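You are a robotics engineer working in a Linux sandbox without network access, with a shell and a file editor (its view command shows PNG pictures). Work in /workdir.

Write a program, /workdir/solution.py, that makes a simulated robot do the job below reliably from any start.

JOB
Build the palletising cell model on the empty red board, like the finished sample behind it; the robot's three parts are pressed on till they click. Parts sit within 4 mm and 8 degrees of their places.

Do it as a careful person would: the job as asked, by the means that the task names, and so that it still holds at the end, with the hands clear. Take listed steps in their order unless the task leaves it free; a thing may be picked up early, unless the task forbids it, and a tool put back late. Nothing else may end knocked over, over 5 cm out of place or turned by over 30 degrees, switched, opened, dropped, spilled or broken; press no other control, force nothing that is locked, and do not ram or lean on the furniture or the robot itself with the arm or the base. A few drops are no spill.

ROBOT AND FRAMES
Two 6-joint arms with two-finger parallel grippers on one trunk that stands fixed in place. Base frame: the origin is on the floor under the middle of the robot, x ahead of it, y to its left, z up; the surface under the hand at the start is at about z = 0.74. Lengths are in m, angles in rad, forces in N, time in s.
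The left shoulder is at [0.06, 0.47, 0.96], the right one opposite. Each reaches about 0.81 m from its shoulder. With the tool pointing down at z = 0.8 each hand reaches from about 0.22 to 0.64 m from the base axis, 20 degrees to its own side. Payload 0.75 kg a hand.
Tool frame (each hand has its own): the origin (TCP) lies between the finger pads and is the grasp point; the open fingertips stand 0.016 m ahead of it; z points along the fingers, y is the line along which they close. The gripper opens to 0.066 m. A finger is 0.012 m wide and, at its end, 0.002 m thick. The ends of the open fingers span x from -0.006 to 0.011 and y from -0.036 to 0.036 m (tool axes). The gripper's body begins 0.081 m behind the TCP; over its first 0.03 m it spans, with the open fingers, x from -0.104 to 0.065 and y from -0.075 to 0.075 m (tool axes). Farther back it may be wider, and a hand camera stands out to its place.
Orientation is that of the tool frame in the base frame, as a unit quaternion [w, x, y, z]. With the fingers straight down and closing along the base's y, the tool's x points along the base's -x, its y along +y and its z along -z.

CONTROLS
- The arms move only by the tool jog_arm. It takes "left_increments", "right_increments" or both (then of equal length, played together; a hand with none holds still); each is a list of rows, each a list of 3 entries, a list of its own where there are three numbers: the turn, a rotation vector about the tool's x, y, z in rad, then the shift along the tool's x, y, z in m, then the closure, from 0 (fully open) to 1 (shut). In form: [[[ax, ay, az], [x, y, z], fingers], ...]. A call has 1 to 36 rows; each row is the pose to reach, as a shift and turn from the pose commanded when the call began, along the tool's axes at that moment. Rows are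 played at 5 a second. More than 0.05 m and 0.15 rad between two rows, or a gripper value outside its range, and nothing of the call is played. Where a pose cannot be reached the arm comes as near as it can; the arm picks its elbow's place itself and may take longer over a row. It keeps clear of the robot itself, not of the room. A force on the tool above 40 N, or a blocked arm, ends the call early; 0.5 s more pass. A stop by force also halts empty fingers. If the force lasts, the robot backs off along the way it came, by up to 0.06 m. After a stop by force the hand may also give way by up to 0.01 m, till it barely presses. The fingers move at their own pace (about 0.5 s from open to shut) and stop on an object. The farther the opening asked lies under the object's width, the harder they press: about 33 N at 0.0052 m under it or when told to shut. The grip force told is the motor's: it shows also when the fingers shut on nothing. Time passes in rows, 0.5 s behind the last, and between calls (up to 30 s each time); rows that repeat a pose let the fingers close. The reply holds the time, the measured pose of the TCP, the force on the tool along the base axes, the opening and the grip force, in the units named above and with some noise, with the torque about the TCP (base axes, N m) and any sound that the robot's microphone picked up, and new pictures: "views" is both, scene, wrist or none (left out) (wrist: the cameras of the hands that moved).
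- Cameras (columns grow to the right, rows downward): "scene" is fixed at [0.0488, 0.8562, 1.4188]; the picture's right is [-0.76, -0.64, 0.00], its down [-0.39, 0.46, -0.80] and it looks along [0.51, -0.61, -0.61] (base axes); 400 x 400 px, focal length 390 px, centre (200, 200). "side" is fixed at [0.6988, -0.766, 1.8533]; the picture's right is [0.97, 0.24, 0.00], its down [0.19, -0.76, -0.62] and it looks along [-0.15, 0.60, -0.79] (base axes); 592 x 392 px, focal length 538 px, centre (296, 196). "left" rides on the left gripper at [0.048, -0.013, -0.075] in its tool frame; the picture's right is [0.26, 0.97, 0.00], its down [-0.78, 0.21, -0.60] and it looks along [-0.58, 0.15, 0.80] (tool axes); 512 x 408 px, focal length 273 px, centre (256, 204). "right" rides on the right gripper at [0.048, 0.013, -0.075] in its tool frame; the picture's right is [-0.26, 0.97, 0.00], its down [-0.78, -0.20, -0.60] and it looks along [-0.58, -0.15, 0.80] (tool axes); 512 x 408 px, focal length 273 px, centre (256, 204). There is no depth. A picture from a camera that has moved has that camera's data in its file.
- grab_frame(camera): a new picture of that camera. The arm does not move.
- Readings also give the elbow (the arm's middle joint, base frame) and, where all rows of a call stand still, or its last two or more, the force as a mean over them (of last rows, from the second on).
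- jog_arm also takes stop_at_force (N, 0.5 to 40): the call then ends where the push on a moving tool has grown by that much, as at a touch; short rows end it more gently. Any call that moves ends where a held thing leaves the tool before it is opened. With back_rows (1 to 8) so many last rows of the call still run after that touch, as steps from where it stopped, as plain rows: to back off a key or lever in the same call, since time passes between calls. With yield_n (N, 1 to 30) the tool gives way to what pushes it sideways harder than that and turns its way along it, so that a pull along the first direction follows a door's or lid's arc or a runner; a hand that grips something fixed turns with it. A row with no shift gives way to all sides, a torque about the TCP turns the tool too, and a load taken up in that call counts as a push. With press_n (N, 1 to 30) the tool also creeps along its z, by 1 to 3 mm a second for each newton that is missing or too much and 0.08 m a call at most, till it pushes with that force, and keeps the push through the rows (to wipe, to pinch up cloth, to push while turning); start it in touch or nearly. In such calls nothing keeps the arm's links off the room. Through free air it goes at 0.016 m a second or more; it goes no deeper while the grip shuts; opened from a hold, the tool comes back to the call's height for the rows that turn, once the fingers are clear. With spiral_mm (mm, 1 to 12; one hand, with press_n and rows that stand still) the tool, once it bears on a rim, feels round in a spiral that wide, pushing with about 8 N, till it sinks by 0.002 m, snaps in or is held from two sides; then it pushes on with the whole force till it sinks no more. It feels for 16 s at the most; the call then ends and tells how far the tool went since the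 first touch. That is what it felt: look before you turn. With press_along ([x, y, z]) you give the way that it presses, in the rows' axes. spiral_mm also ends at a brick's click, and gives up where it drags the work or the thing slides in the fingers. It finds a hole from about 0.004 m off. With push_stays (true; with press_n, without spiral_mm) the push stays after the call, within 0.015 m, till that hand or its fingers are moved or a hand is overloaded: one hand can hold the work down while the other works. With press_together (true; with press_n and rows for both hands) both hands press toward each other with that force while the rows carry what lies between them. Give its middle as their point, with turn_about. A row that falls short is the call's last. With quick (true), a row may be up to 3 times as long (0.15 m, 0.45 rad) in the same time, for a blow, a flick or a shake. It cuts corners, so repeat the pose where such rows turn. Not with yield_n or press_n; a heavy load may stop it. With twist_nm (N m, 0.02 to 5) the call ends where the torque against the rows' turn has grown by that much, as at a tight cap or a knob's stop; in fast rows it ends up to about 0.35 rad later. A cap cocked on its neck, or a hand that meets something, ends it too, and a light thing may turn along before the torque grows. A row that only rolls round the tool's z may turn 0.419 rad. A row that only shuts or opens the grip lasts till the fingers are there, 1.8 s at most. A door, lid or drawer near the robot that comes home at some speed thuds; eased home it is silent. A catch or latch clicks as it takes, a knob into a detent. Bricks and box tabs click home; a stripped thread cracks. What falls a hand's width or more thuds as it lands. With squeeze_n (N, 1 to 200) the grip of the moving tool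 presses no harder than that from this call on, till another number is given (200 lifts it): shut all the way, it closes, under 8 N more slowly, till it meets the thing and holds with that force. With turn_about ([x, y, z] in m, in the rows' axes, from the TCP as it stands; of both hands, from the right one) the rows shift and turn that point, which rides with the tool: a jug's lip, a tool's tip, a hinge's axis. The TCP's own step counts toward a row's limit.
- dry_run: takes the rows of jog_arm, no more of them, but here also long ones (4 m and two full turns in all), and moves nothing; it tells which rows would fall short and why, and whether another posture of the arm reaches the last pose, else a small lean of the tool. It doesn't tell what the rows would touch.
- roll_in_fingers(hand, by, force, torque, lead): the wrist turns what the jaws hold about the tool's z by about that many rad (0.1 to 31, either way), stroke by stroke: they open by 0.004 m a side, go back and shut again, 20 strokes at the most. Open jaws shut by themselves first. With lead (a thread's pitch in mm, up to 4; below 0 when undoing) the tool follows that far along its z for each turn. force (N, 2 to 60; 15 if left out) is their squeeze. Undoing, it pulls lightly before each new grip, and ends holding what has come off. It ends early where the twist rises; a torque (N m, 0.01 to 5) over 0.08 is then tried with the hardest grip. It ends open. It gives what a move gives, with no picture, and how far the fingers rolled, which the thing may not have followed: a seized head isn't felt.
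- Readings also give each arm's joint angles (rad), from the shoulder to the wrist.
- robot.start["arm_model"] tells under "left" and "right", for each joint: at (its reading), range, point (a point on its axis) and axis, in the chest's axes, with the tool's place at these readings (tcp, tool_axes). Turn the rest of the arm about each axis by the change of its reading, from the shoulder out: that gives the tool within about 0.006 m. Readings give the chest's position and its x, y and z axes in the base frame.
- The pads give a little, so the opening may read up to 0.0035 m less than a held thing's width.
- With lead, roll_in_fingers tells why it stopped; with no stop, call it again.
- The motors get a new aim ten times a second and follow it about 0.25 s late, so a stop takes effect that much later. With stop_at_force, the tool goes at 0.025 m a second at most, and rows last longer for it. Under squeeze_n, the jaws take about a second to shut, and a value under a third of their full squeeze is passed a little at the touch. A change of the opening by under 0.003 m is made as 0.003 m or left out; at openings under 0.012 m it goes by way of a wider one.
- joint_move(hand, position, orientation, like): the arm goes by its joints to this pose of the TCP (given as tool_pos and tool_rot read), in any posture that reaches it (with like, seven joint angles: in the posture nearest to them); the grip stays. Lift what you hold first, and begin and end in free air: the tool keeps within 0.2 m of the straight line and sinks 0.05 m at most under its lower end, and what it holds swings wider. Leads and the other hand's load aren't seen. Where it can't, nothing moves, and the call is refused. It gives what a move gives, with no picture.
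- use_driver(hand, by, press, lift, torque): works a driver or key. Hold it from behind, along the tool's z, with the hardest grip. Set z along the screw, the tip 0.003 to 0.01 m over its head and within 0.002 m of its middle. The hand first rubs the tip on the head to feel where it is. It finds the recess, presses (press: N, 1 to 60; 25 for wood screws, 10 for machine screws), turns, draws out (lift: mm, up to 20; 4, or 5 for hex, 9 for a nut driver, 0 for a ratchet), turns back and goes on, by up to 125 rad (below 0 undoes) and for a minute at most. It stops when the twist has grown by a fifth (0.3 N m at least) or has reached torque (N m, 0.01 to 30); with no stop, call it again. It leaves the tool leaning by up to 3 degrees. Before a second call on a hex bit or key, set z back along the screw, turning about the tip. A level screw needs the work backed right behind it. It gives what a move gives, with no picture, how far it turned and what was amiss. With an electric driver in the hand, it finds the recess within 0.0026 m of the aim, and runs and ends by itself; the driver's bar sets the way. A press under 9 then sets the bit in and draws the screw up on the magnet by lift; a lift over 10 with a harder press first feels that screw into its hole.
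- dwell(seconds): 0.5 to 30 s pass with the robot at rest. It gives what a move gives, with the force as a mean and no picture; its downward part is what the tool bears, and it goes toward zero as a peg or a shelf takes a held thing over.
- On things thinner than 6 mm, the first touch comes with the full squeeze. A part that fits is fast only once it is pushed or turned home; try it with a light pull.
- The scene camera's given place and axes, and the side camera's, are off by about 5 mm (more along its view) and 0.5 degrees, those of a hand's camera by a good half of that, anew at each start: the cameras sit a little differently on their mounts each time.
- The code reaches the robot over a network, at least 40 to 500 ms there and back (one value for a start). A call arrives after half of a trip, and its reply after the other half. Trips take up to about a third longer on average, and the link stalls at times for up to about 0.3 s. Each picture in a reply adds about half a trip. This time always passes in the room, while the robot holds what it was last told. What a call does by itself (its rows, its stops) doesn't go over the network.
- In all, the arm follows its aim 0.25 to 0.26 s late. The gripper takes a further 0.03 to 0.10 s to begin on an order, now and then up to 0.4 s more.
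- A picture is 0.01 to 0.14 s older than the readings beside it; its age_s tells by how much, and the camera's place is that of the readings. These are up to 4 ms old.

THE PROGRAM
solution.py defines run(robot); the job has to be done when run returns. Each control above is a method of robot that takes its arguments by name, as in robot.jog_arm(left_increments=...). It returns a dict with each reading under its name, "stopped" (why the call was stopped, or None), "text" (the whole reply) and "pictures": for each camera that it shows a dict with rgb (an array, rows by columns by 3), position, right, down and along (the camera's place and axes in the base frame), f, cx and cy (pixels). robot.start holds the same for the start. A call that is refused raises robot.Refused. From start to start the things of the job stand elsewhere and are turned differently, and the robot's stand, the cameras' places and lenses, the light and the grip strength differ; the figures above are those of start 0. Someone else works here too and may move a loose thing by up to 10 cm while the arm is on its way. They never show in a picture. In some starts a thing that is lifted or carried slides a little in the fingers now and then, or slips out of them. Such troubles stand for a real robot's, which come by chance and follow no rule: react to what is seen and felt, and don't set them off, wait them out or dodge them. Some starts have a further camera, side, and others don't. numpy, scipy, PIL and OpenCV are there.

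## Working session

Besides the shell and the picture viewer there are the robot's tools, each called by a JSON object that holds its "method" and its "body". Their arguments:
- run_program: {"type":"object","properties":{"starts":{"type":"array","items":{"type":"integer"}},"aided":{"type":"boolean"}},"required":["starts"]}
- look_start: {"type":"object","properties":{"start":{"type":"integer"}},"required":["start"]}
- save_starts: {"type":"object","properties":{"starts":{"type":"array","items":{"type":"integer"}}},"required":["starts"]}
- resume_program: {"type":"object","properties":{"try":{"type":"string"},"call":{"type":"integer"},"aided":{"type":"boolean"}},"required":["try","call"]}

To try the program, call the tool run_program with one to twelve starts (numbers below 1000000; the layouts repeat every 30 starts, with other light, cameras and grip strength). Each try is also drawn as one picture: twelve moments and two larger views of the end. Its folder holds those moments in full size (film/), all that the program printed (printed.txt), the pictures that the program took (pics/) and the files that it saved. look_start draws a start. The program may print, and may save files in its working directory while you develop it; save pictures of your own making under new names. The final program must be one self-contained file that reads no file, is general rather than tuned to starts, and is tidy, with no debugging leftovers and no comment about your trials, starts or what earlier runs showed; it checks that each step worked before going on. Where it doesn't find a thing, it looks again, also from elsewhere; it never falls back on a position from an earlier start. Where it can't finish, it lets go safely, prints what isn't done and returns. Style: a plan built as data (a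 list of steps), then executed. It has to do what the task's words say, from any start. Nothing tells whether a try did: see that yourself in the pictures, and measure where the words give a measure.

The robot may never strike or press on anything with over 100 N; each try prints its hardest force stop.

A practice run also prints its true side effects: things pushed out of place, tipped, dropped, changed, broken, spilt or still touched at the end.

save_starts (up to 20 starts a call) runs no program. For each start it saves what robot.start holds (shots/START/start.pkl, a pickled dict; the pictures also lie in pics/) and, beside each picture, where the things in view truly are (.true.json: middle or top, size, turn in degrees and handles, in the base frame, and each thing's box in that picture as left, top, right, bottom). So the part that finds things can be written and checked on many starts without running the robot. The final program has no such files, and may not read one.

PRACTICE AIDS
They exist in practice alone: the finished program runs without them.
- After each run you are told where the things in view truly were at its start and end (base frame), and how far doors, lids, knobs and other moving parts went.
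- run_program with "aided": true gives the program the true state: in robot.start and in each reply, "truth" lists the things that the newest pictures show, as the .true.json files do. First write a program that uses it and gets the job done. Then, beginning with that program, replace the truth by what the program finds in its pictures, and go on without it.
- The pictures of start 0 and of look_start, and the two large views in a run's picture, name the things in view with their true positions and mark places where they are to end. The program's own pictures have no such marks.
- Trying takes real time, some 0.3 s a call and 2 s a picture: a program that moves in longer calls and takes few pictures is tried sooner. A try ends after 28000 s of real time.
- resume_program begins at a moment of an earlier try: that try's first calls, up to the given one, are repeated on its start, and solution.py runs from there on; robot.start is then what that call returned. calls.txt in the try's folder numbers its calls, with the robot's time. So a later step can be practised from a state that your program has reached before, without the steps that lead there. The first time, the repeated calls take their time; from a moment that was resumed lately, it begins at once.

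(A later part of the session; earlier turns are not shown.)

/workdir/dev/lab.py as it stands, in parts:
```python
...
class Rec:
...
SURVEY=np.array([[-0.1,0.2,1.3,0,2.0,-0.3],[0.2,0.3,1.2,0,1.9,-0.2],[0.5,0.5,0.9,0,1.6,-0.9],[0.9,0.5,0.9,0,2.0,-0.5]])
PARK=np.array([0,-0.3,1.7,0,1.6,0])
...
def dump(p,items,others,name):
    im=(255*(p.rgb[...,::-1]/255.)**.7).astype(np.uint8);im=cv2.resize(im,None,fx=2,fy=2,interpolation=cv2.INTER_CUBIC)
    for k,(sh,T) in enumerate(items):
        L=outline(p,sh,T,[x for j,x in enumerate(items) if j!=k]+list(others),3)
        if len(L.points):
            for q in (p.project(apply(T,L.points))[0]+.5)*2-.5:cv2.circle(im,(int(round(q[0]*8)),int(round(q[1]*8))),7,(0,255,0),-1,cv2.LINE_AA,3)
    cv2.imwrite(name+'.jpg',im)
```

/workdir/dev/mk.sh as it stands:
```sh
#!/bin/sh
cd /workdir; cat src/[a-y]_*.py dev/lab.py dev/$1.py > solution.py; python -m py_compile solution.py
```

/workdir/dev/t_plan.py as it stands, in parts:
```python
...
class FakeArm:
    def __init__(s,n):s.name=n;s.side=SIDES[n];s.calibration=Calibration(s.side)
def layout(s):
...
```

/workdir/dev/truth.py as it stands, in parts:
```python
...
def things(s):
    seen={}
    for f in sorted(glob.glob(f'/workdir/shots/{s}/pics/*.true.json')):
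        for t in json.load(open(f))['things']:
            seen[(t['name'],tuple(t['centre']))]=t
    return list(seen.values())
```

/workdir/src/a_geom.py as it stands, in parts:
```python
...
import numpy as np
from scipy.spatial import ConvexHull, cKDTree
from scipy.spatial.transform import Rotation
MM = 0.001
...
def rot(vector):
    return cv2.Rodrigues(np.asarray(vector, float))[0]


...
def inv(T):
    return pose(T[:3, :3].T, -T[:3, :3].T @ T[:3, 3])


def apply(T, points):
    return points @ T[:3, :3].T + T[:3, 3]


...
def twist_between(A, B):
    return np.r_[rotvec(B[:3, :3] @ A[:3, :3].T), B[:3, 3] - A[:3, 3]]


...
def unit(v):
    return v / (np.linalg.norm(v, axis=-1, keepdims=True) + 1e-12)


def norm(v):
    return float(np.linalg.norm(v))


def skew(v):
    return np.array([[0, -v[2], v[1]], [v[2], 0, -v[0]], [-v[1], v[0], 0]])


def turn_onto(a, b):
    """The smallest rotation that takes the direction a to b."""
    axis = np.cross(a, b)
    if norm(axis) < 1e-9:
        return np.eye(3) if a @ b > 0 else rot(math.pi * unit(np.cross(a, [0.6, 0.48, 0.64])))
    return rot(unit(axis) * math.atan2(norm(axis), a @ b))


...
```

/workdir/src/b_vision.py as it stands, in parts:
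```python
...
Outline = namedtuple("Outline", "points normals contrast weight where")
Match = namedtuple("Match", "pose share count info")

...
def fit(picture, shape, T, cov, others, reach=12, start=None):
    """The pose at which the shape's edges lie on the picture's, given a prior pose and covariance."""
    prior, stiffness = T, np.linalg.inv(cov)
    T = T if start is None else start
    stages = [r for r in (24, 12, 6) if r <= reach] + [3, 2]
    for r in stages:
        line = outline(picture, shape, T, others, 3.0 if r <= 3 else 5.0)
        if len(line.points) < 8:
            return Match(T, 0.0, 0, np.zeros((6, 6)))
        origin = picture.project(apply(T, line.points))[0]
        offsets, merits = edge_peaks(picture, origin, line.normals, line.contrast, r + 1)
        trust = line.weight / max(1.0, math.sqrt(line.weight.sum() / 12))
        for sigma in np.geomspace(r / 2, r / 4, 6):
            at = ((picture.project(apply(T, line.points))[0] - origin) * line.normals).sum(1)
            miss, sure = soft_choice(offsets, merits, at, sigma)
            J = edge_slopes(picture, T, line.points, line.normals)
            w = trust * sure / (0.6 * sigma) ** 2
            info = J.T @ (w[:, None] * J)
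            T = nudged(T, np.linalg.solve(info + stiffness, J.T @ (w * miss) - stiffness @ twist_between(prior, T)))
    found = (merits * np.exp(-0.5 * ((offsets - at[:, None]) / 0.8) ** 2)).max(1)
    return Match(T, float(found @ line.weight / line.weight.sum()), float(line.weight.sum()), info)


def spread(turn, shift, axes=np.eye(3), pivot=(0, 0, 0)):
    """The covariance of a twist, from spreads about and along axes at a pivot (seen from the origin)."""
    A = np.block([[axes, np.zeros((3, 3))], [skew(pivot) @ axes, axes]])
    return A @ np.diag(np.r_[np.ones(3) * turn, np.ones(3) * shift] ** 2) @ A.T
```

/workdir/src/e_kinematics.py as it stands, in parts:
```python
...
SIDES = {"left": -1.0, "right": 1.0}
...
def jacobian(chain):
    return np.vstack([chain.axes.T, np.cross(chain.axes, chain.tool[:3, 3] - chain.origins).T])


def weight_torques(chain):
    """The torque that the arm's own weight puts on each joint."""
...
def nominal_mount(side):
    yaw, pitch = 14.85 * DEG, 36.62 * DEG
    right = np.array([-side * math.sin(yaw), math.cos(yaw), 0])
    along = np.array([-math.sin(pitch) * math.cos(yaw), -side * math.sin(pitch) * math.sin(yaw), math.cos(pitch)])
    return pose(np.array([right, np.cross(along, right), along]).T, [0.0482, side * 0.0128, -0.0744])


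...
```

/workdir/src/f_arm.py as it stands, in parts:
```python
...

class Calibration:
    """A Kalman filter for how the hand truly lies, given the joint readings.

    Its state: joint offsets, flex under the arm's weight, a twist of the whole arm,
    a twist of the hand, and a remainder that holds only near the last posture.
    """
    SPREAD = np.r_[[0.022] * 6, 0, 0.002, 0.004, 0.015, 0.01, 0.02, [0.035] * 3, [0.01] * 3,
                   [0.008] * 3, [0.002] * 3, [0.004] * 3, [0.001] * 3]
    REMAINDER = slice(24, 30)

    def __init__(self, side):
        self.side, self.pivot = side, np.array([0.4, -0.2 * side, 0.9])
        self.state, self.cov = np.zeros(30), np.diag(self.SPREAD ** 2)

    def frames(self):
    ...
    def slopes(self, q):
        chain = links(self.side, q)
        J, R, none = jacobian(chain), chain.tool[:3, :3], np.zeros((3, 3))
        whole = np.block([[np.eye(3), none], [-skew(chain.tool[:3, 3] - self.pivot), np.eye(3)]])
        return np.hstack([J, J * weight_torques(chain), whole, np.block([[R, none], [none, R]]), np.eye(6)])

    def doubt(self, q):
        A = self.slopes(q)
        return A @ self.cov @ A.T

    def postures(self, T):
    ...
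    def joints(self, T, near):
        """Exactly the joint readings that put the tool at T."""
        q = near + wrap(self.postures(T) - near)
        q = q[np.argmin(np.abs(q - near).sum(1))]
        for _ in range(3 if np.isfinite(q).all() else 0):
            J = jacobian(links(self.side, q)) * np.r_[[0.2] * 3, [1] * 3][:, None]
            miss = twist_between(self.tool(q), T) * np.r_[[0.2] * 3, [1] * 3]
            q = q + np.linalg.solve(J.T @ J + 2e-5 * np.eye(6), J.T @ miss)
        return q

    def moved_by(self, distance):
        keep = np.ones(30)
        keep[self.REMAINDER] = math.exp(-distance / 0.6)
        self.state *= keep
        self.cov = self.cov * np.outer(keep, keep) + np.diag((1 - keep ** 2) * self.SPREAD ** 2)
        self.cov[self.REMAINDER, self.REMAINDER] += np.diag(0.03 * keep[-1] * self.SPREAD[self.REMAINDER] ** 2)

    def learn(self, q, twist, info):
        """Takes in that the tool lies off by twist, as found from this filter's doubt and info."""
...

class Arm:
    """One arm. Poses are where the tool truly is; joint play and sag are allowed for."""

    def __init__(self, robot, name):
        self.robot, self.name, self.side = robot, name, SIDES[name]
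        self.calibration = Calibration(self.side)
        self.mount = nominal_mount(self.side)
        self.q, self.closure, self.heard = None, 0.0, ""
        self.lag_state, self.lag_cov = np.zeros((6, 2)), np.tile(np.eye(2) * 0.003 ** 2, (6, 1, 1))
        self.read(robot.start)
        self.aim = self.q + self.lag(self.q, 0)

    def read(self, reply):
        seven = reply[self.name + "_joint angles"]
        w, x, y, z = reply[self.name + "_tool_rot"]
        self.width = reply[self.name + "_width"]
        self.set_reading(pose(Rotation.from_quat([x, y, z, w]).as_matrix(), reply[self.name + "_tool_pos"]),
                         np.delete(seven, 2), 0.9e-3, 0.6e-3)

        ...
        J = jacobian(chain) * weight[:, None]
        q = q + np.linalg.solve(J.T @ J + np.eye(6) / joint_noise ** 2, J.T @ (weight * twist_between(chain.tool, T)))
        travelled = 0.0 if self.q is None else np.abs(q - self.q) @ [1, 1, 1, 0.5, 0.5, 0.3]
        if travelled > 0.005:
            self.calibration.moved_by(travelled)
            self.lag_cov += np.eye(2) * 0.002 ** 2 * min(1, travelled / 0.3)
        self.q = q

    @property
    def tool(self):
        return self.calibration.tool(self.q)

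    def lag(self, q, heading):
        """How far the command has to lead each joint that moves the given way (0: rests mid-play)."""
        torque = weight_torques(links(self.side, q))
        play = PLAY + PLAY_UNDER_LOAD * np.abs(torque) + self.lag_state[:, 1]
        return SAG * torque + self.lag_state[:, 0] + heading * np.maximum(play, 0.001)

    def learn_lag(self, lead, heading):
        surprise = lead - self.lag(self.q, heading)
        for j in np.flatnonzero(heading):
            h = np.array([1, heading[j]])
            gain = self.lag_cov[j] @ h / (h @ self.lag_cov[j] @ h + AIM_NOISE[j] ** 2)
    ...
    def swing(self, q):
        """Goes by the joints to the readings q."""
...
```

View /workdir/view/f.png

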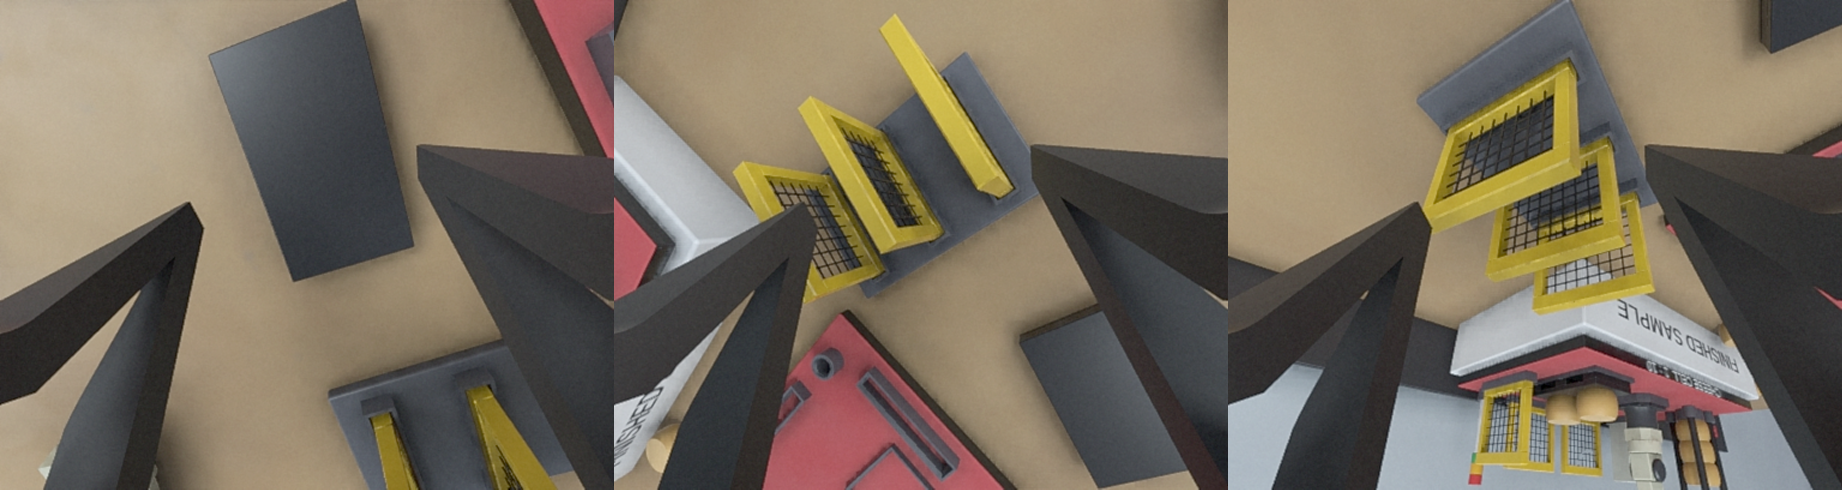

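```bash
cd /workdir; export OMP_NUM_THREADS=1 OPENBLAS_NUM_THREADS=1
python - <<'E'
import re
s=open('src/b_vision.py').read()
s=s.replace('Match = namedtuple("Match", "pose share count info")','Match = namedtuple("Match", "pose share count info pull")')
s=s.replace('''            return Match(T, 0.0, 0, np.zeros((6, 6)))''','''            return Match(T, 0.0, 0.0, np.zeros((6, 6)), np.zeros(6))''')
s=s.replace('''    return Match(T, float(found @ line.weight / line.weight.sum()), float(line.weight.sum()), info)
''','''    temper = np.linalg.inv(np.eye(6) + info @ model_doubt(picture, T, apply(T, line.points)))
    pull = (info + stiffness) @ twist_between(prior, T)
    return Match(T, float(found @ line.weight / line.weight.sum()), float(line.weight.sum()), temper @ info, temper @ pull)


def model_doubt(picture, T, points):
    """The error that no number of edge points averages out, as the model and the blur are not exact."""
    centre = points.mean(0)
    size, sight = max(points.std(0) @ points.std(0), 1e-5) ** 0.5, centre - picture.camera[:3, 3]
    slip = 0.1 * MM + 0.15 * norm(sight) / picture.f
    return spread(slip / size, slip * np.array([0.7, 0.7, 0.7 * norm(sight) / size]), turn_onto(Z, unit(sight)), centre - T[:3, 3])
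''')
open('src/b_vision.py','w').write(s)

s=open('src/f_arm.py').read()
a=s.index('class Calibration:');b=s.index('class Arm:')
cal=s[a:b]
s=s[:a]+s[b:]
cal=cal.replace('''A Kalman filter for how the hand truly lies, given the joint readings.''','''How the hand truly lies, given the joint readings.''')
cal=cal.replace('''    def __init__(self, side):
        self.side, self.pivot = side, np.array([0.4, -0.2 * side, 0.9])
        self.state, self.cov = np.zeros(30), np.diag(self.SPREAD ** 2)
''','''    def __init__(self, belief, side):
        self.belief, self.side, self.pivot = belief, side, np.array([0.4, -0.2 * side, 0.9])
        self.state = np.zeros(30)
        belief.add(self, np.diag(self.SPREAD ** 2))

    def correct(self, change):
        self.state += change
''')
cal=cal.replace('''        return np.hstack([J, J * weight_torques(chain), whole, np.block([[R, none], [none, R]]), np.eye(6)])

    def doubt(self, q):
        A = self.slopes(q)
        return A @ self.cov @ A.T
''','''        return self.belief.columns(self, np.hstack([J, J * weight_torques(chain), whole, both(R), np.eye(6)]))
''').replace('''        J, R, none = jacobian(chain), chain.tool[:3, :3], np.zeros((3, 3))
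        whole = np.block([[np.eye(3), none], [-skew(chain.tool[:3, 3] - self.pivot), np.eye(3)]])
''','''        J, R, whole = jacobian(chain), chain.tool[:3, :3], lever(chain.tool[:3, 3] - self.pivot)
''')
cal=cal[:cal.index('    def moved_by')]+'''    def moved_by(self, distance):
        keep = math.exp(-distance / 0.6)
        rows, cov = self.belief.slot(self)[self.REMAINDER], self.belief.cov
        self.state[self.REMAINDER] *= keep
        cov[rows] *= keep
        cov[:, rows] *= keep
        cov[rows, rows] += (1.03 - keep ** 2) * self.SPREAD[self.REMAINDER] ** 2
'''
belief='''

# ---------------------------------------------------------------- what is believed, and how surely

def both(R):
    return np.kron(np.eye(2), R)


def lever(offset):
    """Takes a twist about one point to the same twist about a point at that offset."""
    return np.block([[np.eye(3), np.zeros((3, 3))], [-skew(offset), np.eye(3)]])


class Belief:
    """One Kalman filter over the errors of both arms, the cameras and all things."""

    def __init__(self):
        self.members, self.sizes, self.cov = [], [], np.zeros((0, 0))

    def slot(self, member):
        k = self.members.index(member)
        return sum(self.sizes[:k]) + np.arange(self.sizes[k])

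    def add(self, member, cov):
        self.members.append(member)
        self.sizes.append(len(cov))
        self.cov = block_diag(self.cov, cov)

    def remove(self, member):
        rows, k = self.slot(member), self.members.index(member)
        self.cov = np.delete(np.delete(self.cov, rows, 0), rows, 1)
        del self.members[k], self.sizes[k]

    def columns(self, member, block):
        A = np.zeros((len(block), len(self.cov)))
        A[:, self.slot(member)] = block
        return A

    def doubt(self, A):
        return A @ self.cov @ A.T

    def learn(self, A, info, pull):
        """Takes in a measurement of A @ errors, given as information matrix and vector."""
        gain = self.cov @ A.T
        temper = np.linalg.inv(np.eye(len(A)) + info @ A @ gain)
        self.cov -= gain @ temper @ info @ gain.T
        self.cov = (self.cov + self.cov.T) / 2
        for member, change in zip(self.members, np.split(gain @ temper @ pull, np.cumsum(self.sizes))):
            member.correct(change)


class Frame:
    """A pose in the belief. It rides with its parent (a hand or another frame), if it has one."""

    def __init__(self, belief, T, cov, parent=None):
        self.belief, self.parent = belief, parent
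        self.local = inv(parent.pose) @ T if parent else T
        belief.add(self, both(T[:3, :3]).T @ cov @ both(T[:3, :3]))

    @property
    def pose(self):
        return self.parent.pose @ self.local if self.parent else self.local

    def correct(self, change):
        self.local = self.local @ pose(rot(change[:3]), change[3:])

    def slopes(self):
        T = self.pose
        return self.belief.columns(self, both(T[:3, :3])) + slopes_at(self.parent, T[:3, 3])

    def attach(self, parent):
        """From now on it rides with that parent."""
        T, rows, cov = self.pose, self.belief.slot(self), self.belief.cov
        A = both(T[:3, :3]).T @ (self.slopes() - slopes_at(parent, T[:3, 3]))
        cov[rows] = A @ cov
        cov[:, rows] = cov @ A.T
        self.parent, self.local = parent, inv(parent.pose) @ T if parent else T

    def loosen(self, cov):
        """It may have moved by that much."""
        rows, R = self.belief.slot(self), both(self.pose[:3, :3])
        self.belief.cov[np.ix_(rows, rows)] += R.T @ cov @ R

    def put(self, T, cov, parent=None):
        """Forgets where it was."""
        self.belief.remove(self)
        Frame.__init__(self, self.belief, T, cov, parent)


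def slopes_at(frame, point):
    """How a point that rides with the frame twists for each error in the belief."""
    return lever(point - frame.pose[:3, 3]) @ frame.slopes() if frame else 0.0


'''
open('src/f_belief.py','w').write(belief+cal.rstrip()+'\n')
s=s.replace('''    def __init__(self, robot, name):''','''    def __init__(self, robot, name, belief):''').replace('Calibration(self.side)','Calibration(belief, self.side)')
s=s.replace("        self.mount = nominal_mount(self.side)\n","")
s=s.replace('''    @property
    def tool(self):
        return self.calibration.tool(self.q)
''','''    @property
    def pose(self):
        return self.calibration.tool(self.q)

    def slopes(self):
        return self.calibration.slopes(self.q)
''').replace('self.tool','self.pose')
s=s.replace("        picture.camera = self.pose @ self.mount\n","")
open('src/g_arm.py','w').write(s)
s=open('src/a_geom.py').read()
s=s.replace("from scipy.spatial import ConvexHull, cKDTree","from scipy.linalg import block_diag\nfrom scipy.spatial import ConvexHull")
open('src/a_geom.py','w').write(s)
E
rm src/f_arm.py; mv src/i_routes.py src/j_routes.py; mv src/h_room.py src/i_room.py; mv src/g_kinds.py src/h_kinds.py
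sed -i 's/Calibration(s.side)/Calibration(Belief(),s.side)/' dev/t_plan.py
cat > dev/replay.py <<'E'
# a stand-in robot that serves the pictures of a 011 survey log
exec(open('/workdir/dev/core.py').read())
def load(s):
    L=pickle.load(open(f'/workdir/runs/011_start{s}/log.pkl','rb'))
    return L[0][2],[(k['camera'],r) for n,k,r in L if n=='grab_frame']
E
cat > /tmp/a.py <<'E'
exec(open('dev/replay.py').read())
st,G=load(1);print(st['pictures'].keys(),G[0][1].keys(),G[0][1]['state'].keys())
for h,r in G[:4]+G[18:22]:print(h,r['tag'],[t['name'] for t in r['truth']])
E
python /tmp/a.py
```

```text
dict_keys(['scene', 'right', 'left', 'side']) dict_keys(['stopped', 'text', 'taken', 'truth', 'pictures', 'tag', 'state']) dict_keys(['stopped', 'time_s', 'left_tool_pos', 'left_tool_rot', 'left_contact_force', 'left_moment', 'left_width', 'left_gripper_force', 'left_joint angles', 'left_elbow', 'right_tool_pos', 'right_tool_rot', 'right_contact_force', 'right_moment', 'right_width', 'right_gripper_force', 'right_joint angles', 'right_elbow', 'chest position', 'chest axes', 'arm_model', 'left_mean force', 'right_mean force', 'taken'])
left survey ['model board', 'magazine post', 'model fence', 'magazine post', 'model fence', 'magazine post', 'model fence', 'model beacon', 'model pallet', 'model cabinet', 'model wheel', 'model wheel', 'model wheel', 'model wheel', 'model wheel', 'robot base']
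left survey ['model board', 'magazine post', 'model fence', 'magazine post', 'model fence', 'magazine post', 'model fence', 'model beacon', 'model pallet', 'model cabinet', 'model wheel', 'model wheel', 'model wheel', 'model wheel', 'model wheel', 'robot base']
left survey ['model board', 'magazine post', 'model fence', 'magazine post', 'model fence', 'magazine post', 'model fence', 'model beacon', 'model pallet', 'model cabinet', 'model wheel', 'model wheel', 'model wheel', 'model wheel', 'model wheel', 'robot base']
left survey ['model board', 'magazine post', 'model fence', 'magazine post', 'model fence', 'magazine post', 'model fence', 'model beacon', 'model pallet', 'model cabinet', 'model wheel', 'model wheel', 'model wheel', 'model wheel', 'model wheel', 'robot base']
right survey ['model board', 'magazine post', 'model fence', 'magazine post', 'model fence', 'magazine post', 'model fence', 'model beacon', 'model pallet', 'model cabinet', 'model wheel', 'model wheel', 'model wheel', 'model wheel', 'model wheel', 'robot base']
right survey ['model board', 'magazine post', 'model fence', 'magazine post', 'model fence', 'magazine post', 'model fence', 'model beacon', 'model pallet', 'model cabinet', 'model wheel', 'model wheel', 'model wheel', 'model wheel', 'model wheel', 'robot base']
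right survey ['model board', 'magazine post', 'model fence', 'magazine post', 'model fence', 'magazine post', 'model fence', 'model beacon', 'model pallet', 'model cabinet', 'model wheel', 'model wheel', 'model wheel', 'model wheel', 'model wheel', 'robot base']
right survey ['model board', 'magazine post', 'model fence', 'magazine post', 'model fence', 'magazine post', 'model fence', 'model beacon', 'model pallet', 'model cabinet', 'model wheel', 'model wheel', 'model wheel', 'model wheel', 'model wheel', 'robot base']
```

```bash
cd /workdir; cat > dev/exp9.py <<'E'
def run(robot):
    robot=Rec(robot);bel=Belief();arms=[Arm(robot,h,bel) for h in SIDES];out=[]
    for a in arms:
        T=a.pose;T[2,3]=1.1;a.swing(a.calibration.joints(T,a.q));a.swing(PARK)
    out.append(('scene',robot.grab_frame(camera='scene'),dict(robot.last,pictures=None)))
    for a in arms:
        for q in SURVEY[::-1]:
            a.swing(q);robot.dwell(seconds=.5);out.append((a.name,robot.grab_frame(camera=a.name),dict(robot.last,pictures=None)))
        a.swing(PARK)
    pickle.dump((robot.start,out),open('survey.pkl','wb'))
E
dev/mk.sh exp9
```

```text
(no output)
```

{"method": "run_program", "body": {"starts": [30,32,33,35,36,41,43,44,46,52,54,59]}}

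```text
start 30: the program ran to its end; ended at 34 s after 31 calls; force stops 0; side effects: none; picture: runs/018_start30/film.png
truly, at the start (base frame, m): model board middle [0.518, 0.193, 0.755], turned -92.0 degrees; magazine post middle [0.621, 0.57, 0.798], turned -90.0 degrees; model fence middle [0.653, -0.038, 0.789], turned -18.0 degrees; magazine post middle [0.621, 0.522, 0.798], turned -90.0 degrees; model fence middle [0.638, -0.086, 0.789], turned -18.0 degrees; magazine post middle [0.62, 0.474, 0.798], turned -90.0 degrees; model fence middle [0.622, -0.133, 0.789], turned -18.0 degrees; model beacon middle [0.62, 0.426, 0.798], turned -90.0 degrees; model pallet middle [0.465, -0.066, 0.748], turned -111.0 degrees; model cabinet middle [0.35, 0.21, 0.783], turned 55.0 degrees; model wheel middle [0.463, 0.459, 0.752], turned 120.0 degrees; model wheel middle [0.786, 0.57, 0.752], turned -126.0 degrees; model wheel middle [0.679, 0.277, 0.752], turned 33.0 degrees; model wheel middle [0.508, 0.62, 0.752], turned -105.0 degrees; model wheel middle [0.378, 0.523, 0.752], turned 44.0 degrees; robot base middle [0.36, -0.242, 0.763], turned 24.0 degrees
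truly, at the end (base frame, m): model board middle [0.518, 0.193, 0.755], turned -92.0 degrees; magazine post middle [0.621, 0.57, 0.798], turned -90.0 degrees; model fence middle [0.653, -0.038, 0.789], turned -18.0 degrees; magazine post middle [0.621, 0.522, 0.798], turned -90.0 degrees; model fence middle [0.638, -0.086, 0.789], turned -18.0 degrees; magazine post middle [0.62, 0.474, 0.798], turned -90.0 degrees; model fence middle [0.622, -0.133, 0.789], turned -18.0 degrees; model beacon middle [0.62, 0.426, 0.798], turned -90.0 degrees; model pallet middle [0.465, -0.066, 0.748], turned -111.0 degrees; model cabinet middle [0.35, 0.21, 0.783], turned 55.0 degrees; model wheel middle [0.463, 0.459, 0.752], turned 120.0 degrees; model wheel middle [0.786, 0.57, 0.752], turned -126.0 degrees; model wheel middle [0.679, 0.277, 0.752], turned 33.0 degrees; model wheel middle [0.508, 0.62, 0.752], turned -105.0 degrees; model wheel middle [0.378, 0.523, 0.752], turned 44.0 degrees; robot base middle [0.36, -0.242, 0.763], turned 24.0 degrees

start 32: the program ran to its end; ended at 34 s after 31 calls; force stops 0; side effects: none; picture: runs/018_start32/film.png
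truly, at the start (base frame, m): model board middle [0.509, 0.029, 0.755], turned -93.0 degrees; magazine post middle [0.533, 0.482, 0.798], turned -84.0 degrees; model fence middle [0.612, -0.196, 0.789], turned -1.0 degrees; magazine post middle [0.538, 0.434, 0.798], turned -84.0 degrees; model fence middle [0.61, -0.246, 0.789], turned -1.0 degrees; magazine post middle [0.543, 0.386, 0.798], turned -84.0 degrees; model fence middle [0.609, -0.296, 0.789], turned -1.0 degrees; model beacon middle [0.548, 0.338, 0.798], turned -84.0 degrees; model pallet middle [0.492, -0.218, 0.748], turned -98.0 degrees; model cabinet middle [0.329, 0.087, 0.783], turned -140.0 degrees; model wheel middle [0.57, 0.252, 0.752], turned 81.0 degrees; model wheel middle [0.493, 0.266, 0.752], turned -61.0 degrees; model wheel middle [0.674, 0.441, 0.752], turned -141.0 degrees; model wheel middle [0.342, 0.18, 0.752], turned -132.0 degrees; model wheel middle [0.369, 0.252, 0.752], turned 65.0 degrees; robot base middle [0.428, -0.309, 0.763], turned 16.0 degrees
truly, at the end (base frame, m): model board middle [0.509, 0.029, 0.755], turned -93.0 degrees; magazine post middle [0.533, 0.482, 0.798], turned -84.0 degrees; model fence middle [0.612, -0.196, 0.789], turned -1.0 degrees; magazine post middle [0.538, 0.434, 0.798], turned -84.0 degrees; model fence middle [0.61, -0.246, 0.789], turned -1.0 degrees; magazine post middle [0.543, 0.386, 0.798], turned -84.0 degrees; model fence middle [0.609, -0.296, 0.789], turned -1.0 degrees; model beacon middle [0.548, 0.338, 0.798], turned -84.0 degrees; model pallet middle [0.492, -0.218, 0.748], turned -98.0 degrees; model cabinet middle [0.329, 0.087, 0.783], turned -140.0 degrees; model wheel middle [0.57, 0.252, 0.752], turned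 81.0 degrees; model wheel middle [0.493, 0.266, 0.752], turned -61.0 degrees; model wheel middle [0.674, 0.441, 0.752], turned -141.0 degrees; model wheel middle [0.342, 0.18, 0.752], turned -132.0 degrees; model wheel middle [0.369, 0.252, 0.752], turned 65.0 degrees; robot base middle [0.428, -0.309, 0.763], turned 16.0 degrees

start 33: the program ran to its end; ended at 38 s after 31 calls; force stops 0; side effects: none; picture: runs/018_start33/film.png
truly, at the start (base frame, m): model board middle [0.531, 0.019, 0.755], turned -85.0 degrees; magazine post middle [0.601, 0.408, 0.798], turned -89.0 degrees; model fence middle [0.623, -0.272, 0.789], turned 5.0 degrees; magazine post middle [0.602, 0.36, 0.798], turned -89.0 degrees; model fence middle [0.627, -0.322, 0.789], turned 5.0 degrees; magazine post middle [0.603, 0.312, 0.798], turned -89.0 degrees; model fence middle [0.631, -0.372, 0.789], turned 5.0 degrees; model beacon middle [0.604, 0.264, 0.798], turned -89.0 degrees; model pallet middle [0.49, -0.257, 0.748], turned -103.0 degrees; model cabinet middle [0.686, 0.284, 0.783], turned -158.0 degrees; model wheel middle [0.519, 0.447, 0.752], turned 93.0 degrees; model wheel middle [0.336, 0.285, 0.752], turned 5.0 degrees; model wheel middle [0.522, 0.358, 0.752], turned 113.0 degrees; model wheel middle [0.343, 0.449, 0.752], turned 175.0 degrees; model wheel middle [0.347, 0.137, 0.752], turned 77.0 degrees; robot base middle [0.343, -0.263, 0.763], turned -32.0 degrees
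truly, at the end (base frame, m): model board middle [0.531, 0.019, 0.755], turned -85.0 degrees; magazine post middle [0.601, 0.408, 0.798], turned -89.0 degrees; model fence middle [0.623, -0.272, 0.789], turned 5.0 degrees; magazine post middle [0.602, 0.36, 0.798], turned -89.0 degrees; model fence middle [0.627, -0.322, 0.789], turned 5.0 degrees; magazine post middle [0.603, 0.312, 0.798], turned -89.0 degrees; model fence middle [0.631, -0.372, 0.789], turned 5.0 degrees; model beacon middle [0.604, 0.264, 0.798], turned -89.0 degrees; model pallet middle [0.49, -0.257, 0.748], turned -103.0 degrees; model cabinet middle [0.686, 0.284, 0.783], turned -158.0 degrees; model wheel middle [0.519, 0.447, 0.752], turned 93.0 degrees; model wheel middle [0.336, 0.285, 0.752], turned 5.0 degrees; model wheel middle [0.522, 0.358, 0.752], turned 113.0 degrees; model wheel middle [0.343, 0.449, 0.752], turned 175.0 degrees; model wheel middle [0.347, 0.137, 0.752], turned 77.0 degrees; robot base middle [0.343, -0.263, 0.763], turned -32.0 degrees

start 35: the program ran to its end; ended at 40 s after 31 calls; force stops 0; side effects: none; picture: runs/018_start35/film.png
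truly, at the start (base frame, m): model board middle [0.503, -0.003, 0.755], turned -93.0 degrees; magazine post middle [0.588, 0.399, 0.798], turned -103.0 degrees; model fence middle [0.628, -0.237, 0.789], turned 7.0 degrees; magazine post middle [0.578, 0.352, 0.798], turned -103.0 degrees; model fence middle [0.634, -0.287, 0.789], turned 7.0 degrees; magazine post middle [0.567, 0.305, 0.798], turned -103.0 degrees; model fence middle [0.639, -0.337, 0.789], turned 7.0 degrees; model beacon middle [0.557, 0.258, 0.798], turned -103.0 degrees; model pallet middle [0.483, -0.228, 0.748], turned -92.0 degrees; model cabinet middle [0.722, 0.347, 0.783], turned 83.0 degrees; model wheel middle [0.336, 0.14, 0.752], turned 154.0 degrees; model wheel middle [0.347, 0.36, 0.752], turned -163.0 degrees; model wheel middle [0.338, 0.27, 0.752], turned -7.0 degrees; model wheel middle [0.732, 0.429, 0.752], turned 48.0 degrees; model wheel middle [0.663, 0.211, 0.752], turned 177.0 degrees; robot base middle [0.714, -0.414, 0.763], turned 107.0 degrees
truly, at the end (base frame, m): model board middle [0.503, -0.003, 0.755], turned -93.0 degrees; magazine post middle [0.588, 0.399, 0.798], turned -103.0 degrees; model fence middle [0.628, -0.237, 0.789], turned 7.0 degrees; magazine post middle [0.578, 0.352, 0.798], turned -103.0 degrees; model fence middle [0.634, -0.287, 0.789], turned 7.0 degrees; magazine post middle [0.567, 0.305, 0.798], turned -103.0 degrees; model fence middle [0.639, -0.337, 0.789], turned 7.0 degrees; model beacon middle [0.557, 0.258, 0.798], turned -103.0 degrees; model pallet middle [0.483, -0.228, 0.748], turned -92.0 degrees; model cabinet middle [0.722, 0.347, 0.783], turned 83.0 degrees; model wheel middle [0.336, 0.14, 0.752], turned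 154.0 degrees; model wheel middle [0.347, 0.36, 0.752], turned -163.0 degrees; model wheel middle [0.338, 0.27, 0.752], turned -7.0 degrees; model wheel middle [0.732, 0.429, 0.752], turned 48.0 degrees; model wheel middle [0.663, 0.211, 0.752], turned 177.0 degrees; robot base middle [0.714, -0.414, 0.763], turned 107.0 degrees

start 36: the program ran to its end; ended at 37 s after 31 calls; force stops 0; side effects: none; picture: runs/018_start36/film.png
truly, at the start (base frame, m): model board middle [0.491, -0.022, 0.755], turned -93.0 degrees; magazine post middle [0.607, 0.333, 0.798], turned -123.0 degrees; model fence middle [0.613, -0.25, 0.789], turned 11.0 degrees; magazine post middle [0.581, 0.293, 0.798], turned -123.0 degrees; model fence middle [0.622, -0.299, 0.789], turned 11.0 degrees; magazine post middle [0.555, 0.253, 0.798], turned -123.0 degrees; model fence middle [0.632, -0.348, 0.789], turned 11.0 degrees; model beacon middle [0.529, 0.212, 0.798], turned -123.0 degrees; model pallet middle [0.437, -0.248, 0.748], turned -98.0 degrees; model cabinet middle [0.663, -0.096, 0.783], turned 164.0 degrees; model wheel middle [0.636, 0.403, 0.752], turned 88.0 degrees; model wheel middle [0.419, 0.382, 0.752], turned -86.0 degrees; model wheel middle [0.559, 0.409, 0.752], turned -120.0 degrees; model wheel middle [0.356, 0.238, 0.752], turned -120.0 degrees; model wheel middle [0.697, 0.324, 0.752], turned -153.0 degrees; robot base middle [0.436, -0.355, 0.763], turned 135.0 degrees
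truly, at the end (base frame, m): model board middle [0.491, -0.022, 0.755], turned -93.0 degrees; magazine post middle [0.607, 0.333, 0.798], turned -123.0 degrees; model fence middle [0.613, -0.25, 0.789], turned 11.0 degrees; magazine post middle [0.581, 0.293, 0.798], turned -123.0 degrees; model fence middle [0.622, -0.299, 0.789], turned 11.0 degrees; magazine post middle [0.555, 0.253, 0.798], turned -123.0 degrees; model fence middle [0.632, -0.348, 0.789], turned 11.0 degrees; model beacon middle [0.529, 0.212, 0.798], turned -123.0 degrees; model pallet middle [0.437, -0.248, 0.748], turned -98.0 degrees; model cabinet middle [0.663, -0.096, 0.783], turned 164.0 degrees; model wheel middle [0.636, 0.403, 0.752], turned 88.0 degrees; model wheel middle [0.419, 0.382, 0.752], turned -86.0 degrees; model wheel middle [0.559, 0.409, 0.752], turned -120.0 degrees; model wheel middle [0.356, 0.238, 0.752], turned -120.0 degrees; model wheel middle [0.697, 0.324, 0.752], turned -153.0 degrees; robot base middle [0.436, -0.355, 0.763], turned 135.0 degrees

start 41: the program ran to its end; ended at 31 s after 31 calls; force stops 0; side effects: none; picture: runs/018_start41/film.png
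truly, at the start (base frame, m): model board middle [0.441, 0.042, 0.755], turned 164.0 degrees; magazine post middle [0.618, 0.393, 0.798], turned -94.0 degrees; model fence middle [0.568, -0.182, 0.789], turned 3.0 degrees; magazine post middle [0.614, 0.345, 0.798], turned -94.0 degrees; model fence middle [0.57, -0.232, 0.789], turned 3.0 degrees; magazine post middle [0.61, 0.297, 0.798], turned -94.0 degrees; model fence middle [0.573, -0.282, 0.789], turned 3.0 degrees; model beacon middle [0.607, 0.25, 0.798], turned -94.0 degrees; model pallet middle [0.395, -0.183, 0.748], turned -64.0 degrees; model cabinet middle [0.293, 0.272, 0.783], turned -147.0 degrees; model wheel middle [0.399, 0.469, 0.752], turned 4.0 degrees; model wheel middle [0.39, 0.539, 0.752], turned 169.0 degrees; model wheel middle [0.732, 0.424, 0.752], turned -4.0 degrees; model wheel middle [0.574, 0.492, 0.752], turned 79.0 degrees; model wheel middle [0.503, 0.343, 0.752], turned -26.0 degrees; robot base middle [0.298, -0.24, 0.763], turned 178.0 degrees
truly, at the end (base frame, m): model board middle [0.441, 0.042, 0.755], turned 164.0 degrees; magazine post middle [0.618, 0.393, 0.798], turned -94.0 degrees; model fence middle [0.568, -0.182, 0.789], turned 3.0 degrees; magazine post middle [0.614, 0.345, 0.798], turned -94.0 degrees; model fence middle [0.57, -0.232, 0.789], turned 3.0 degrees; magazine post middle [0.61, 0.297, 0.798], turned -94.0 degrees; model fence middle [0.573, -0.282, 0.789], turned 3.0 degrees; model beacon middle [0.607, 0.25, 0.798], turned -94.0 degrees; model pallet middle [0.395, -0.183, 0.748], turned -64.0 degrees; model cabinet middle [0.293, 0.272, 0.783], turned -147.0 degrees; model wheel middle [0.399, 0.469, 0.752], turned 4.0 degrees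; model wheel middle [0.39, 0.539, 0.752], turned 169.0 degrees; model wheel middle [0.732, 0.424, 0.752], turned -4.0 degrees; model wheel middle [0.574, 0.492, 0.752], turned 79.0 degrees; model wheel middle [0.503, 0.343, 0.752], turned -26.0 degrees; robot base middle [0.298, -0.24, 0.763], turned 178.0 degrees

start 43: the program crashed; ended at 0 s after 0 calls; force stops 0; side effects: none; picture: runs/018_start43/film.png
truly, at the start (base frame, m): model board middle [0.448, -0.036, 0.755], turned -178.0 degrees; magazine post middle [0.549, 0.323, 0.798], turned -94.0 degrees; model fence middle [0.512, -0.247, 0.789], turned 13.0 degrees; magazine post middle [0.546, 0.275, 0.798], turned -94.0 degrees; model fence middle [0.523, -0.296, 0.789], turned 13.0 degrees; magazine post middle [0.543, 0.227, 0.798], turned -94.0 degrees; model fence middle [0.534, -0.344, 0.789], turned 13.0 degrees; model beacon middle [0.54, 0.18, 0.798], turned -94.0 degrees; model pallet middle [0.324, -0.232, 0.748], turned 40.0 degrees; model cabinet middle [0.702, 0.272, 0.783], turned -83.0 degrees; model wheel middle [0.312, 0.236, 0.752], turned 66.0 degrees; model wheel middle [0.42, 0.275, 0.752], turned -55.0 degrees; model wheel middle [0.457, 0.446, 0.752], turned -130.0 degrees; model wheel middle [0.639, 0.169, 0.752], turned 149.0 degrees; model wheel middle [0.355, 0.147, 0.752], turned 64.0 degrees; robot base middle [0.535, -0.538, 0.763], turned -56.0 degrees
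truly, at the end (base frame, m): model board middle [0.448, -0.036, 0.755], turned -178.0 degrees; magazine post middle [0.549, 0.323, 0.798], turned -94.0 degrees; model fence middle [0.512, -0.247, 0.789], turned 13.0 degrees; magazine post middle [0.546, 0.275, 0.798], turned -94.0 degrees; model fence middle [0.523, -0.296, 0.789], turned 13.0 degrees; magazine post middle [0.543, 0.227, 0.798], turned -94.0 degrees; model fence middle [0.534, -0.344, 0.789], turned 13.0 degrees; model beacon middle [0.54, 0.18, 0.798], turned -94.0 degrees; model pallet middle [0.324, -0.232, 0.748], turned 40.0 degrees; model cabinet middle [0.702, 0.272, 0.783], turned -83.0 degrees; model wheel middle [0.312, 0.236, 0.752], turned 66.0 degrees; model wheel middle [0.42, 0.275, 0.752], turned -55.0 degrees; model wheel middle [0.457, 0.446, 0.752], turned -130.0 degrees; model wheel middle [0.639, 0.169, 0.752], turned 149.0 degrees; model wheel middle [0.355, 0.147, 0.752], turned 64.0 degrees; robot base middle [0.535, -0.538, 0.763], turned -56.0 degrees
  r = _umath_linalg.det(a, signature=signature)
Traceback (most recent call last):
  File "solution.py", line 1397, in run
    T=a.pose;T[2,3]=1.1;a.swing(a.calibration.joints(T,a.q));a.swing(PARK)
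                        ~~~~~~~^^^^^^^^^^^^^^^^^^^^^^^^^^^^^
  File "solution.py", line 886, in swing
    x, y, z, w = Rotation.from_matrix(T[:3, :3]).as_quat()
                 ~~~~~~~~~~~~~~~~~~~~^^^^^^^^^^^
  File "scipy/spatial/transform/_rotation.pyx", line 1159, in scipy.spatial.transform._rotation.Rotation.from_matrix
numpy.linalg.LinAlgError: SVD did not converge

start 44: the program ran to its end; ended at 36 s after 31 calls; force stops 0; side effects: none; picture: runs/018_start44/film.png
truly, at the start (base frame, m): model board middle [0.573, 0.085, 0.755], turned -91.0 degrees; magazine post middle [0.632, 0.471, 0.798], turned -92.0 degrees; model fence middle [0.689, -0.188, 0.789], turned -16.0 degrees; magazine post middle [0.63, 0.423, 0.798], turned -92.0 degrees; model fence middle [0.676, -0.236, 0.789], turned -16.0 degrees; magazine post middle [0.629, 0.375, 0.798], turned -92.0 degrees; model fence middle [0.662, -0.284, 0.789], turned -16.0 degrees; model beacon middle [0.627, 0.327, 0.798], turned -92.0 degrees; model pallet middle [0.527, -0.157, 0.748], turned -92.0 degrees; model cabinet middle [0.403, 0.326, 0.783], turned -52.0 degrees; model wheel middle [0.38, 0.446, 0.752], turned 118.0 degrees; model wheel middle [0.715, 0.318, 0.752], turned -175.0 degrees; model wheel middle [0.381, 0.253, 0.752], turned 92.0 degrees; model wheel middle [0.618, 0.595, 0.752], turned 98.0 degrees; model wheel middle [0.49, 0.552, 0.752], turned 170.0 degrees; robot base middle [0.502, -0.243, 0.763], turned 91.0 degrees
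truly, at the end (base frame, m): model board middle [0.573, 0.085, 0.755], turned -91.0 degrees; magazine post middle [0.632, 0.471, 0.798], turned -92.0 degrees; model fence middle [0.689, -0.188, 0.789], turned -16.0 degrees; magazine post middle [0.63, 0.423, 0.798], turned -92.0 degrees; model fence middle [0.676, -0.236, 0.789], turned -16.0 degrees; magazine post middle [0.629, 0.375, 0.798], turned -92.0 degrees; model fence middle [0.662, -0.284, 0.789], turned -16.0 degrees; model beacon middle [0.627, 0.327, 0.798], turned -92.0 degrees; model pallet middle [0.527, -0.157, 0.748], turned -92.0 degrees; model cabinet middle [0.403, 0.326, 0.783], turned -52.0 degrees; model wheel middle [0.38, 0.446, 0.752], turned 118.0 degrees; model wheel middle [0.715, 0.318, 0.752], turned -175.0 degrees; model wheel middle [0.381, 0.253, 0.752], turned 92.0 degrees; model wheel middle [0.618, 0.595, 0.752], turned 98.0 degrees; model wheel middle [0.49, 0.552, 0.752], turned 170.0 degrees; robot base middle [0.502, -0.243, 0.763], turned 91.0 degrees

start 46: the program ran to its end; ended at 29 s after 31 calls; force stops 0; side effects: none; picture: runs/018_start46/film.png
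truly, at the start (base frame, m): model board middle [0.476, 0.072, 0.755], turned -168.0 degrees; magazine post middle [0.609, 0.493, 0.798], turned -89.0 degrees; model fence middle [0.659, -0.164, 0.789], turned 1.0 degrees; magazine post middle [0.61, 0.445, 0.798], turned -89.0 degrees; model fence middle [0.66, -0.214, 0.789], turned 1.0 degrees; magazine post middle [0.611, 0.397, 0.798], turned -89.0 degrees; model fence middle [0.661, -0.264, 0.789], turned 1.0 degrees; model beacon middle [0.612, 0.349, 0.798], turned -89.0 degrees; model pallet middle [0.468, -0.162, 0.748], turned -112.0 degrees; model cabinet middle [0.384, 0.292, 0.783], turned -167.0 degrees; model wheel middle [0.355, 0.359, 0.752], turned 27.0 degrees; model wheel middle [0.406, 0.575, 0.752], turned 47.0 degrees; model wheel middle [0.655, 0.285, 0.752], turned -1.0 degrees; model wheel middle [0.748, 0.413, 0.752], turned -128.0 degrees; model wheel middle [0.468, 0.351, 0.752], turned -37.0 degrees; robot base middle [0.544, -0.256, 0.763], turned 73.0 degrees
truly, at the end (base frame, m): model board middle [0.476, 0.072, 0.755], turned -168.0 degrees; magazine post middle [0.609, 0.493, 0.798], turned -89.0 degrees; model fence middle [0.659, -0.164, 0.789], turned 1.0 degrees; magazine post middle [0.61, 0.445, 0.798], turned -89.0 degrees; model fence middle [0.66, -0.214, 0.789], turned 1.0 degrees; magazine post middle [0.611, 0.397, 0.798], turned -89.0 degrees; model fence middle [0.661, -0.264, 0.789], turned 1.0 degrees; model beacon middle [0.612, 0.349, 0.798], turned -89.0 degrees; model pallet middle [0.468, -0.162, 0.748], turned -112.0 degrees; model cabinet middle [0.384, 0.292, 0.783], turned -167.0 degrees; model wheel middle [0.355, 0.359, 0.752], turned 27.0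 degrees; model wheel middle [0.406, 0.575, 0.752], turned 47.0 degrees; model wheel middle [0.655, 0.285, 0.752], turned -1.0 degrees; model wheel middle [0.748, 0.413, 0.752], turned -128.0 degrees; model wheel middle [0.468, 0.351, 0.752], turned -37.0 degrees; robot base middle [0.544, -0.256, 0.763], turned 73.0 degrees

start 52: the program ran to its end; ended at 29 s after 31 calls; force stops 0; side effects: none; picture: runs/018_start52/film.png
truly, at the start (base frame, m): model board middle [0.423, 0.037, 0.755], turned 90.0 degrees; magazine post middle [0.465, 0.417, 0.798], turned -67.0 degrees; model fence middle [0.542, -0.196, 0.789], turned 5.0 degrees; magazine post middle [0.483, 0.373, 0.798], turned -67.0 degrees; model fence middle [0.547, -0.245, 0.789], turned 5.0 degrees; magazine post middle [0.502, 0.329, 0.798], turned -67.0 degrees; model fence middle [0.551, -0.295, 0.789], turned 5.0 degrees; model beacon middle [0.521, 0.285, 0.798], turned -67.0 degrees; model pallet middle [0.358, -0.219, 0.748], turned 122.0 degrees; model cabinet middle [0.555, 0.541, 0.783], turned 34.0 degrees; model wheel middle [0.29, 0.292, 0.752], turned 121.0 degrees; model wheel middle [0.285, 0.45, 0.752], turned -145.0 degrees; model wheel middle [0.327, 0.372, 0.752], turned 99.0 degrees; model wheel middle [0.363, 0.493, 0.752], turned -14.0 degrees; model wheel middle [0.601, 0.24, 0.752], turned -60.0 degrees; robot base middle [0.556, -0.407, 0.763], turned -48.0 degrees
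truly, at the end (base frame, m): model board middle [0.423, 0.037, 0.755], turned 90.0 degrees; magazine post middle [0.465, 0.417, 0.798], turned -67.0 degrees; model fence middle [0.542, -0.196, 0.789], turned 5.0 degrees; magazine post middle [0.483, 0.373, 0.798], turned -67.0 degrees; model fence middle [0.547, -0.245, 0.789], turned 5.0 degrees; magazine post middle [0.502, 0.329, 0.798], turned -67.0 degrees; model fence middle [0.551, -0.295, 0.789], turned 5.0 degrees; model beacon middle [0.521, 0.285, 0.798], turned -67.0 degrees; model pallet middle [0.358, -0.219, 0.748], turned 122.0 degrees; model cabinet middle [0.555, 0.541, 0.783], turned 34.0 degrees; model wheel middle [0.29, 0.292, 0.752], turned 121.0 degrees; model wheel middle [0.285, 0.45, 0.752], turned -145.0 degrees; model wheel middle [0.327, 0.372, 0.752], turned 99.0 degrees; model wheel middle [0.363, 0.493, 0.752], turned -14.0 degrees; model wheel middle [0.601, 0.24, 0.752], turned -60.0 degrees; robot base middle [0.556, -0.407, 0.763], turned -48.0 degrees

start 54: the program ran to its end; ended at 30 s after 31 calls; force stops 0; side effects: none; picture: runs/018_start54/film.png
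truly, at the start (base frame, m): model board middle [0.438, 0.03, 0.755], turned 18.0 degrees; magazine post middle [0.547, 0.421, 0.798], turned -65.0 degrees; model fence middle [0.537, -0.239, 0.789], turned 26.0 degrees; magazine post middle [0.567, 0.377, 0.798], turned -65.0 degrees; model fence middle [0.56, -0.284, 0.789], turned 26.0 degrees; magazine post middle [0.587, 0.334, 0.798], turned -65.0 degrees; model fence middle [0.582, -0.329, 0.789], turned 26.0 degrees; model beacon middle [0.608, 0.291, 0.798], turned -65.0 degrees; model pallet middle [0.368, -0.183, 0.748], turned -76.0 degrees; model cabinet middle [0.508, 0.552, 0.783], turned 145.0 degrees; model wheel middle [0.275, 0.257, 0.752], turned 50.0 degrees; model wheel middle [0.412, 0.25, 0.752], turned -137.0 degrees; model wheel middle [0.43, 0.378, 0.752], turned 11.0 degrees; model wheel middle [0.357, 0.333, 0.752], turned 137.0 degrees; model wheel middle [0.351, 0.462, 0.752], turned -129.0 degrees; robot base middle [0.422, -0.305, 0.763], turned -92.0 degrees
truly, at the end (base frame, m): model board middle [0.438, 0.03, 0.755], turned 18.0 degrees; magazine post middle [0.547, 0.421, 0.798], turned -65.0 degrees; model fence middle [0.537, -0.239, 0.789], turned 26.0 degrees; magazine post middle [0.567, 0.377, 0.798], turned -65.0 degrees; model fence middle [0.56, -0.284, 0.789], turned 26.0 degrees; magazine post middle [0.587, 0.334, 0.798], turned -65.0 degrees; model fence middle [0.582, -0.329, 0.789], turned 26.0 degrees; model beacon middle [0.608, 0.291, 0.798], turned -65.0 degrees; model pallet middle [0.368, -0.183, 0.748], turned -76.0 degrees; model cabinet middle [0.508, 0.552, 0.783], turned 145.0 degrees; model wheel middle [0.275, 0.257, 0.752], turned 50.0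 degrees; model wheel middle [0.412, 0.25, 0.752], turned -137.0 degrees; model wheel middle [0.43, 0.378, 0.752], turned 11.0 degrees; model wheel middle [0.357, 0.333, 0.752], turned 137.0 degrees; model wheel middle [0.351, 0.462, 0.752], turned -129.0 degrees; robot base middle [0.422, -0.305, 0.763], turned -92.0 degrees

start 59: the program ran to its end; ended at 41 s after 31 calls; force stops 0; side effects: none; picture: runs/018_start59/film.png
truly, at the start (base frame, m): model board middle [0.526, 0.083, 0.755], turned -93.0 degrees; magazine post middle [0.561, 0.462, 0.798], turned -88.0 degrees; model fence middle [0.589, -0.138, 0.789], turned 0.0 degrees; magazine post middle [0.562, 0.414, 0.798], turned -88.0 degrees; model fence middle [0.589, -0.188, 0.789], turned 0.0 degrees; magazine post middle [0.564, 0.366, 0.798], turned -88.0 degrees; model fence middle [0.59, -0.238, 0.789], turned 0.0 degrees; model beacon middle [0.566, 0.318, 0.798], turned -88.0 degrees; model pallet middle [0.455, -0.189, 0.748], turned -44.0 degrees; model cabinet middle [0.424, 0.381, 0.783], turned 70.0 degrees; model wheel middle [0.689, 0.577, 0.752], turned -46.0 degrees; model wheel middle [0.409, 0.305, 0.752], turned 63.0 degrees; model wheel middle [0.34, 0.14, 0.752], turned 15.0 degrees; model wheel middle [0.495, 0.603, 0.752], turned 29.0 degrees; model wheel middle [0.746, 0.398, 0.752], turned -160.0 degrees; robot base middle [0.694, -0.195, 0.763], turned 148.0 degrees
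truly, at the end (base frame, m): model board middle [0.526, 0.083, 0.755], turned -93.0 degrees; magazine post middle [0.561, 0.462, 0.798], turned -88.0 degrees; model fence middle [0.589, -0.138, 0.789], turned 0.0 degrees; magazine post middle [0.562, 0.414, 0.798], turned -88.0 degrees; model fence middle [0.589, -0.188, 0.789], turned 0.0 degrees; magazine post middle [0.564, 0.366, 0.798], turned -88.0 degrees; model fence middle [0.59, -0.238, 0.789], turned 0.0 degrees; model beacon middle [0.566, 0.318, 0.798], turned -88.0 degrees; model pallet middle [0.455, -0.189, 0.748], turned -44.0 degrees; model cabinet middle [0.424, 0.381, 0.783], turned 70.0 degrees; model wheel middle [0.689, 0.577, 0.752], turned -46.0 degrees; model wheel middle [0.409, 0.305, 0.752], turned 63.0 degrees; model wheel middle [0.34, 0.14, 0.752], turned 15.0 degrees; model wheel middle [0.495, 0.603, 0.752], turned 29.0 degrees; model wheel middle [0.746, 0.398, 0.752], turned -160.0 degrees; robot base middle [0.694, -0.195, 0.763], turned 148.0 degrees
```

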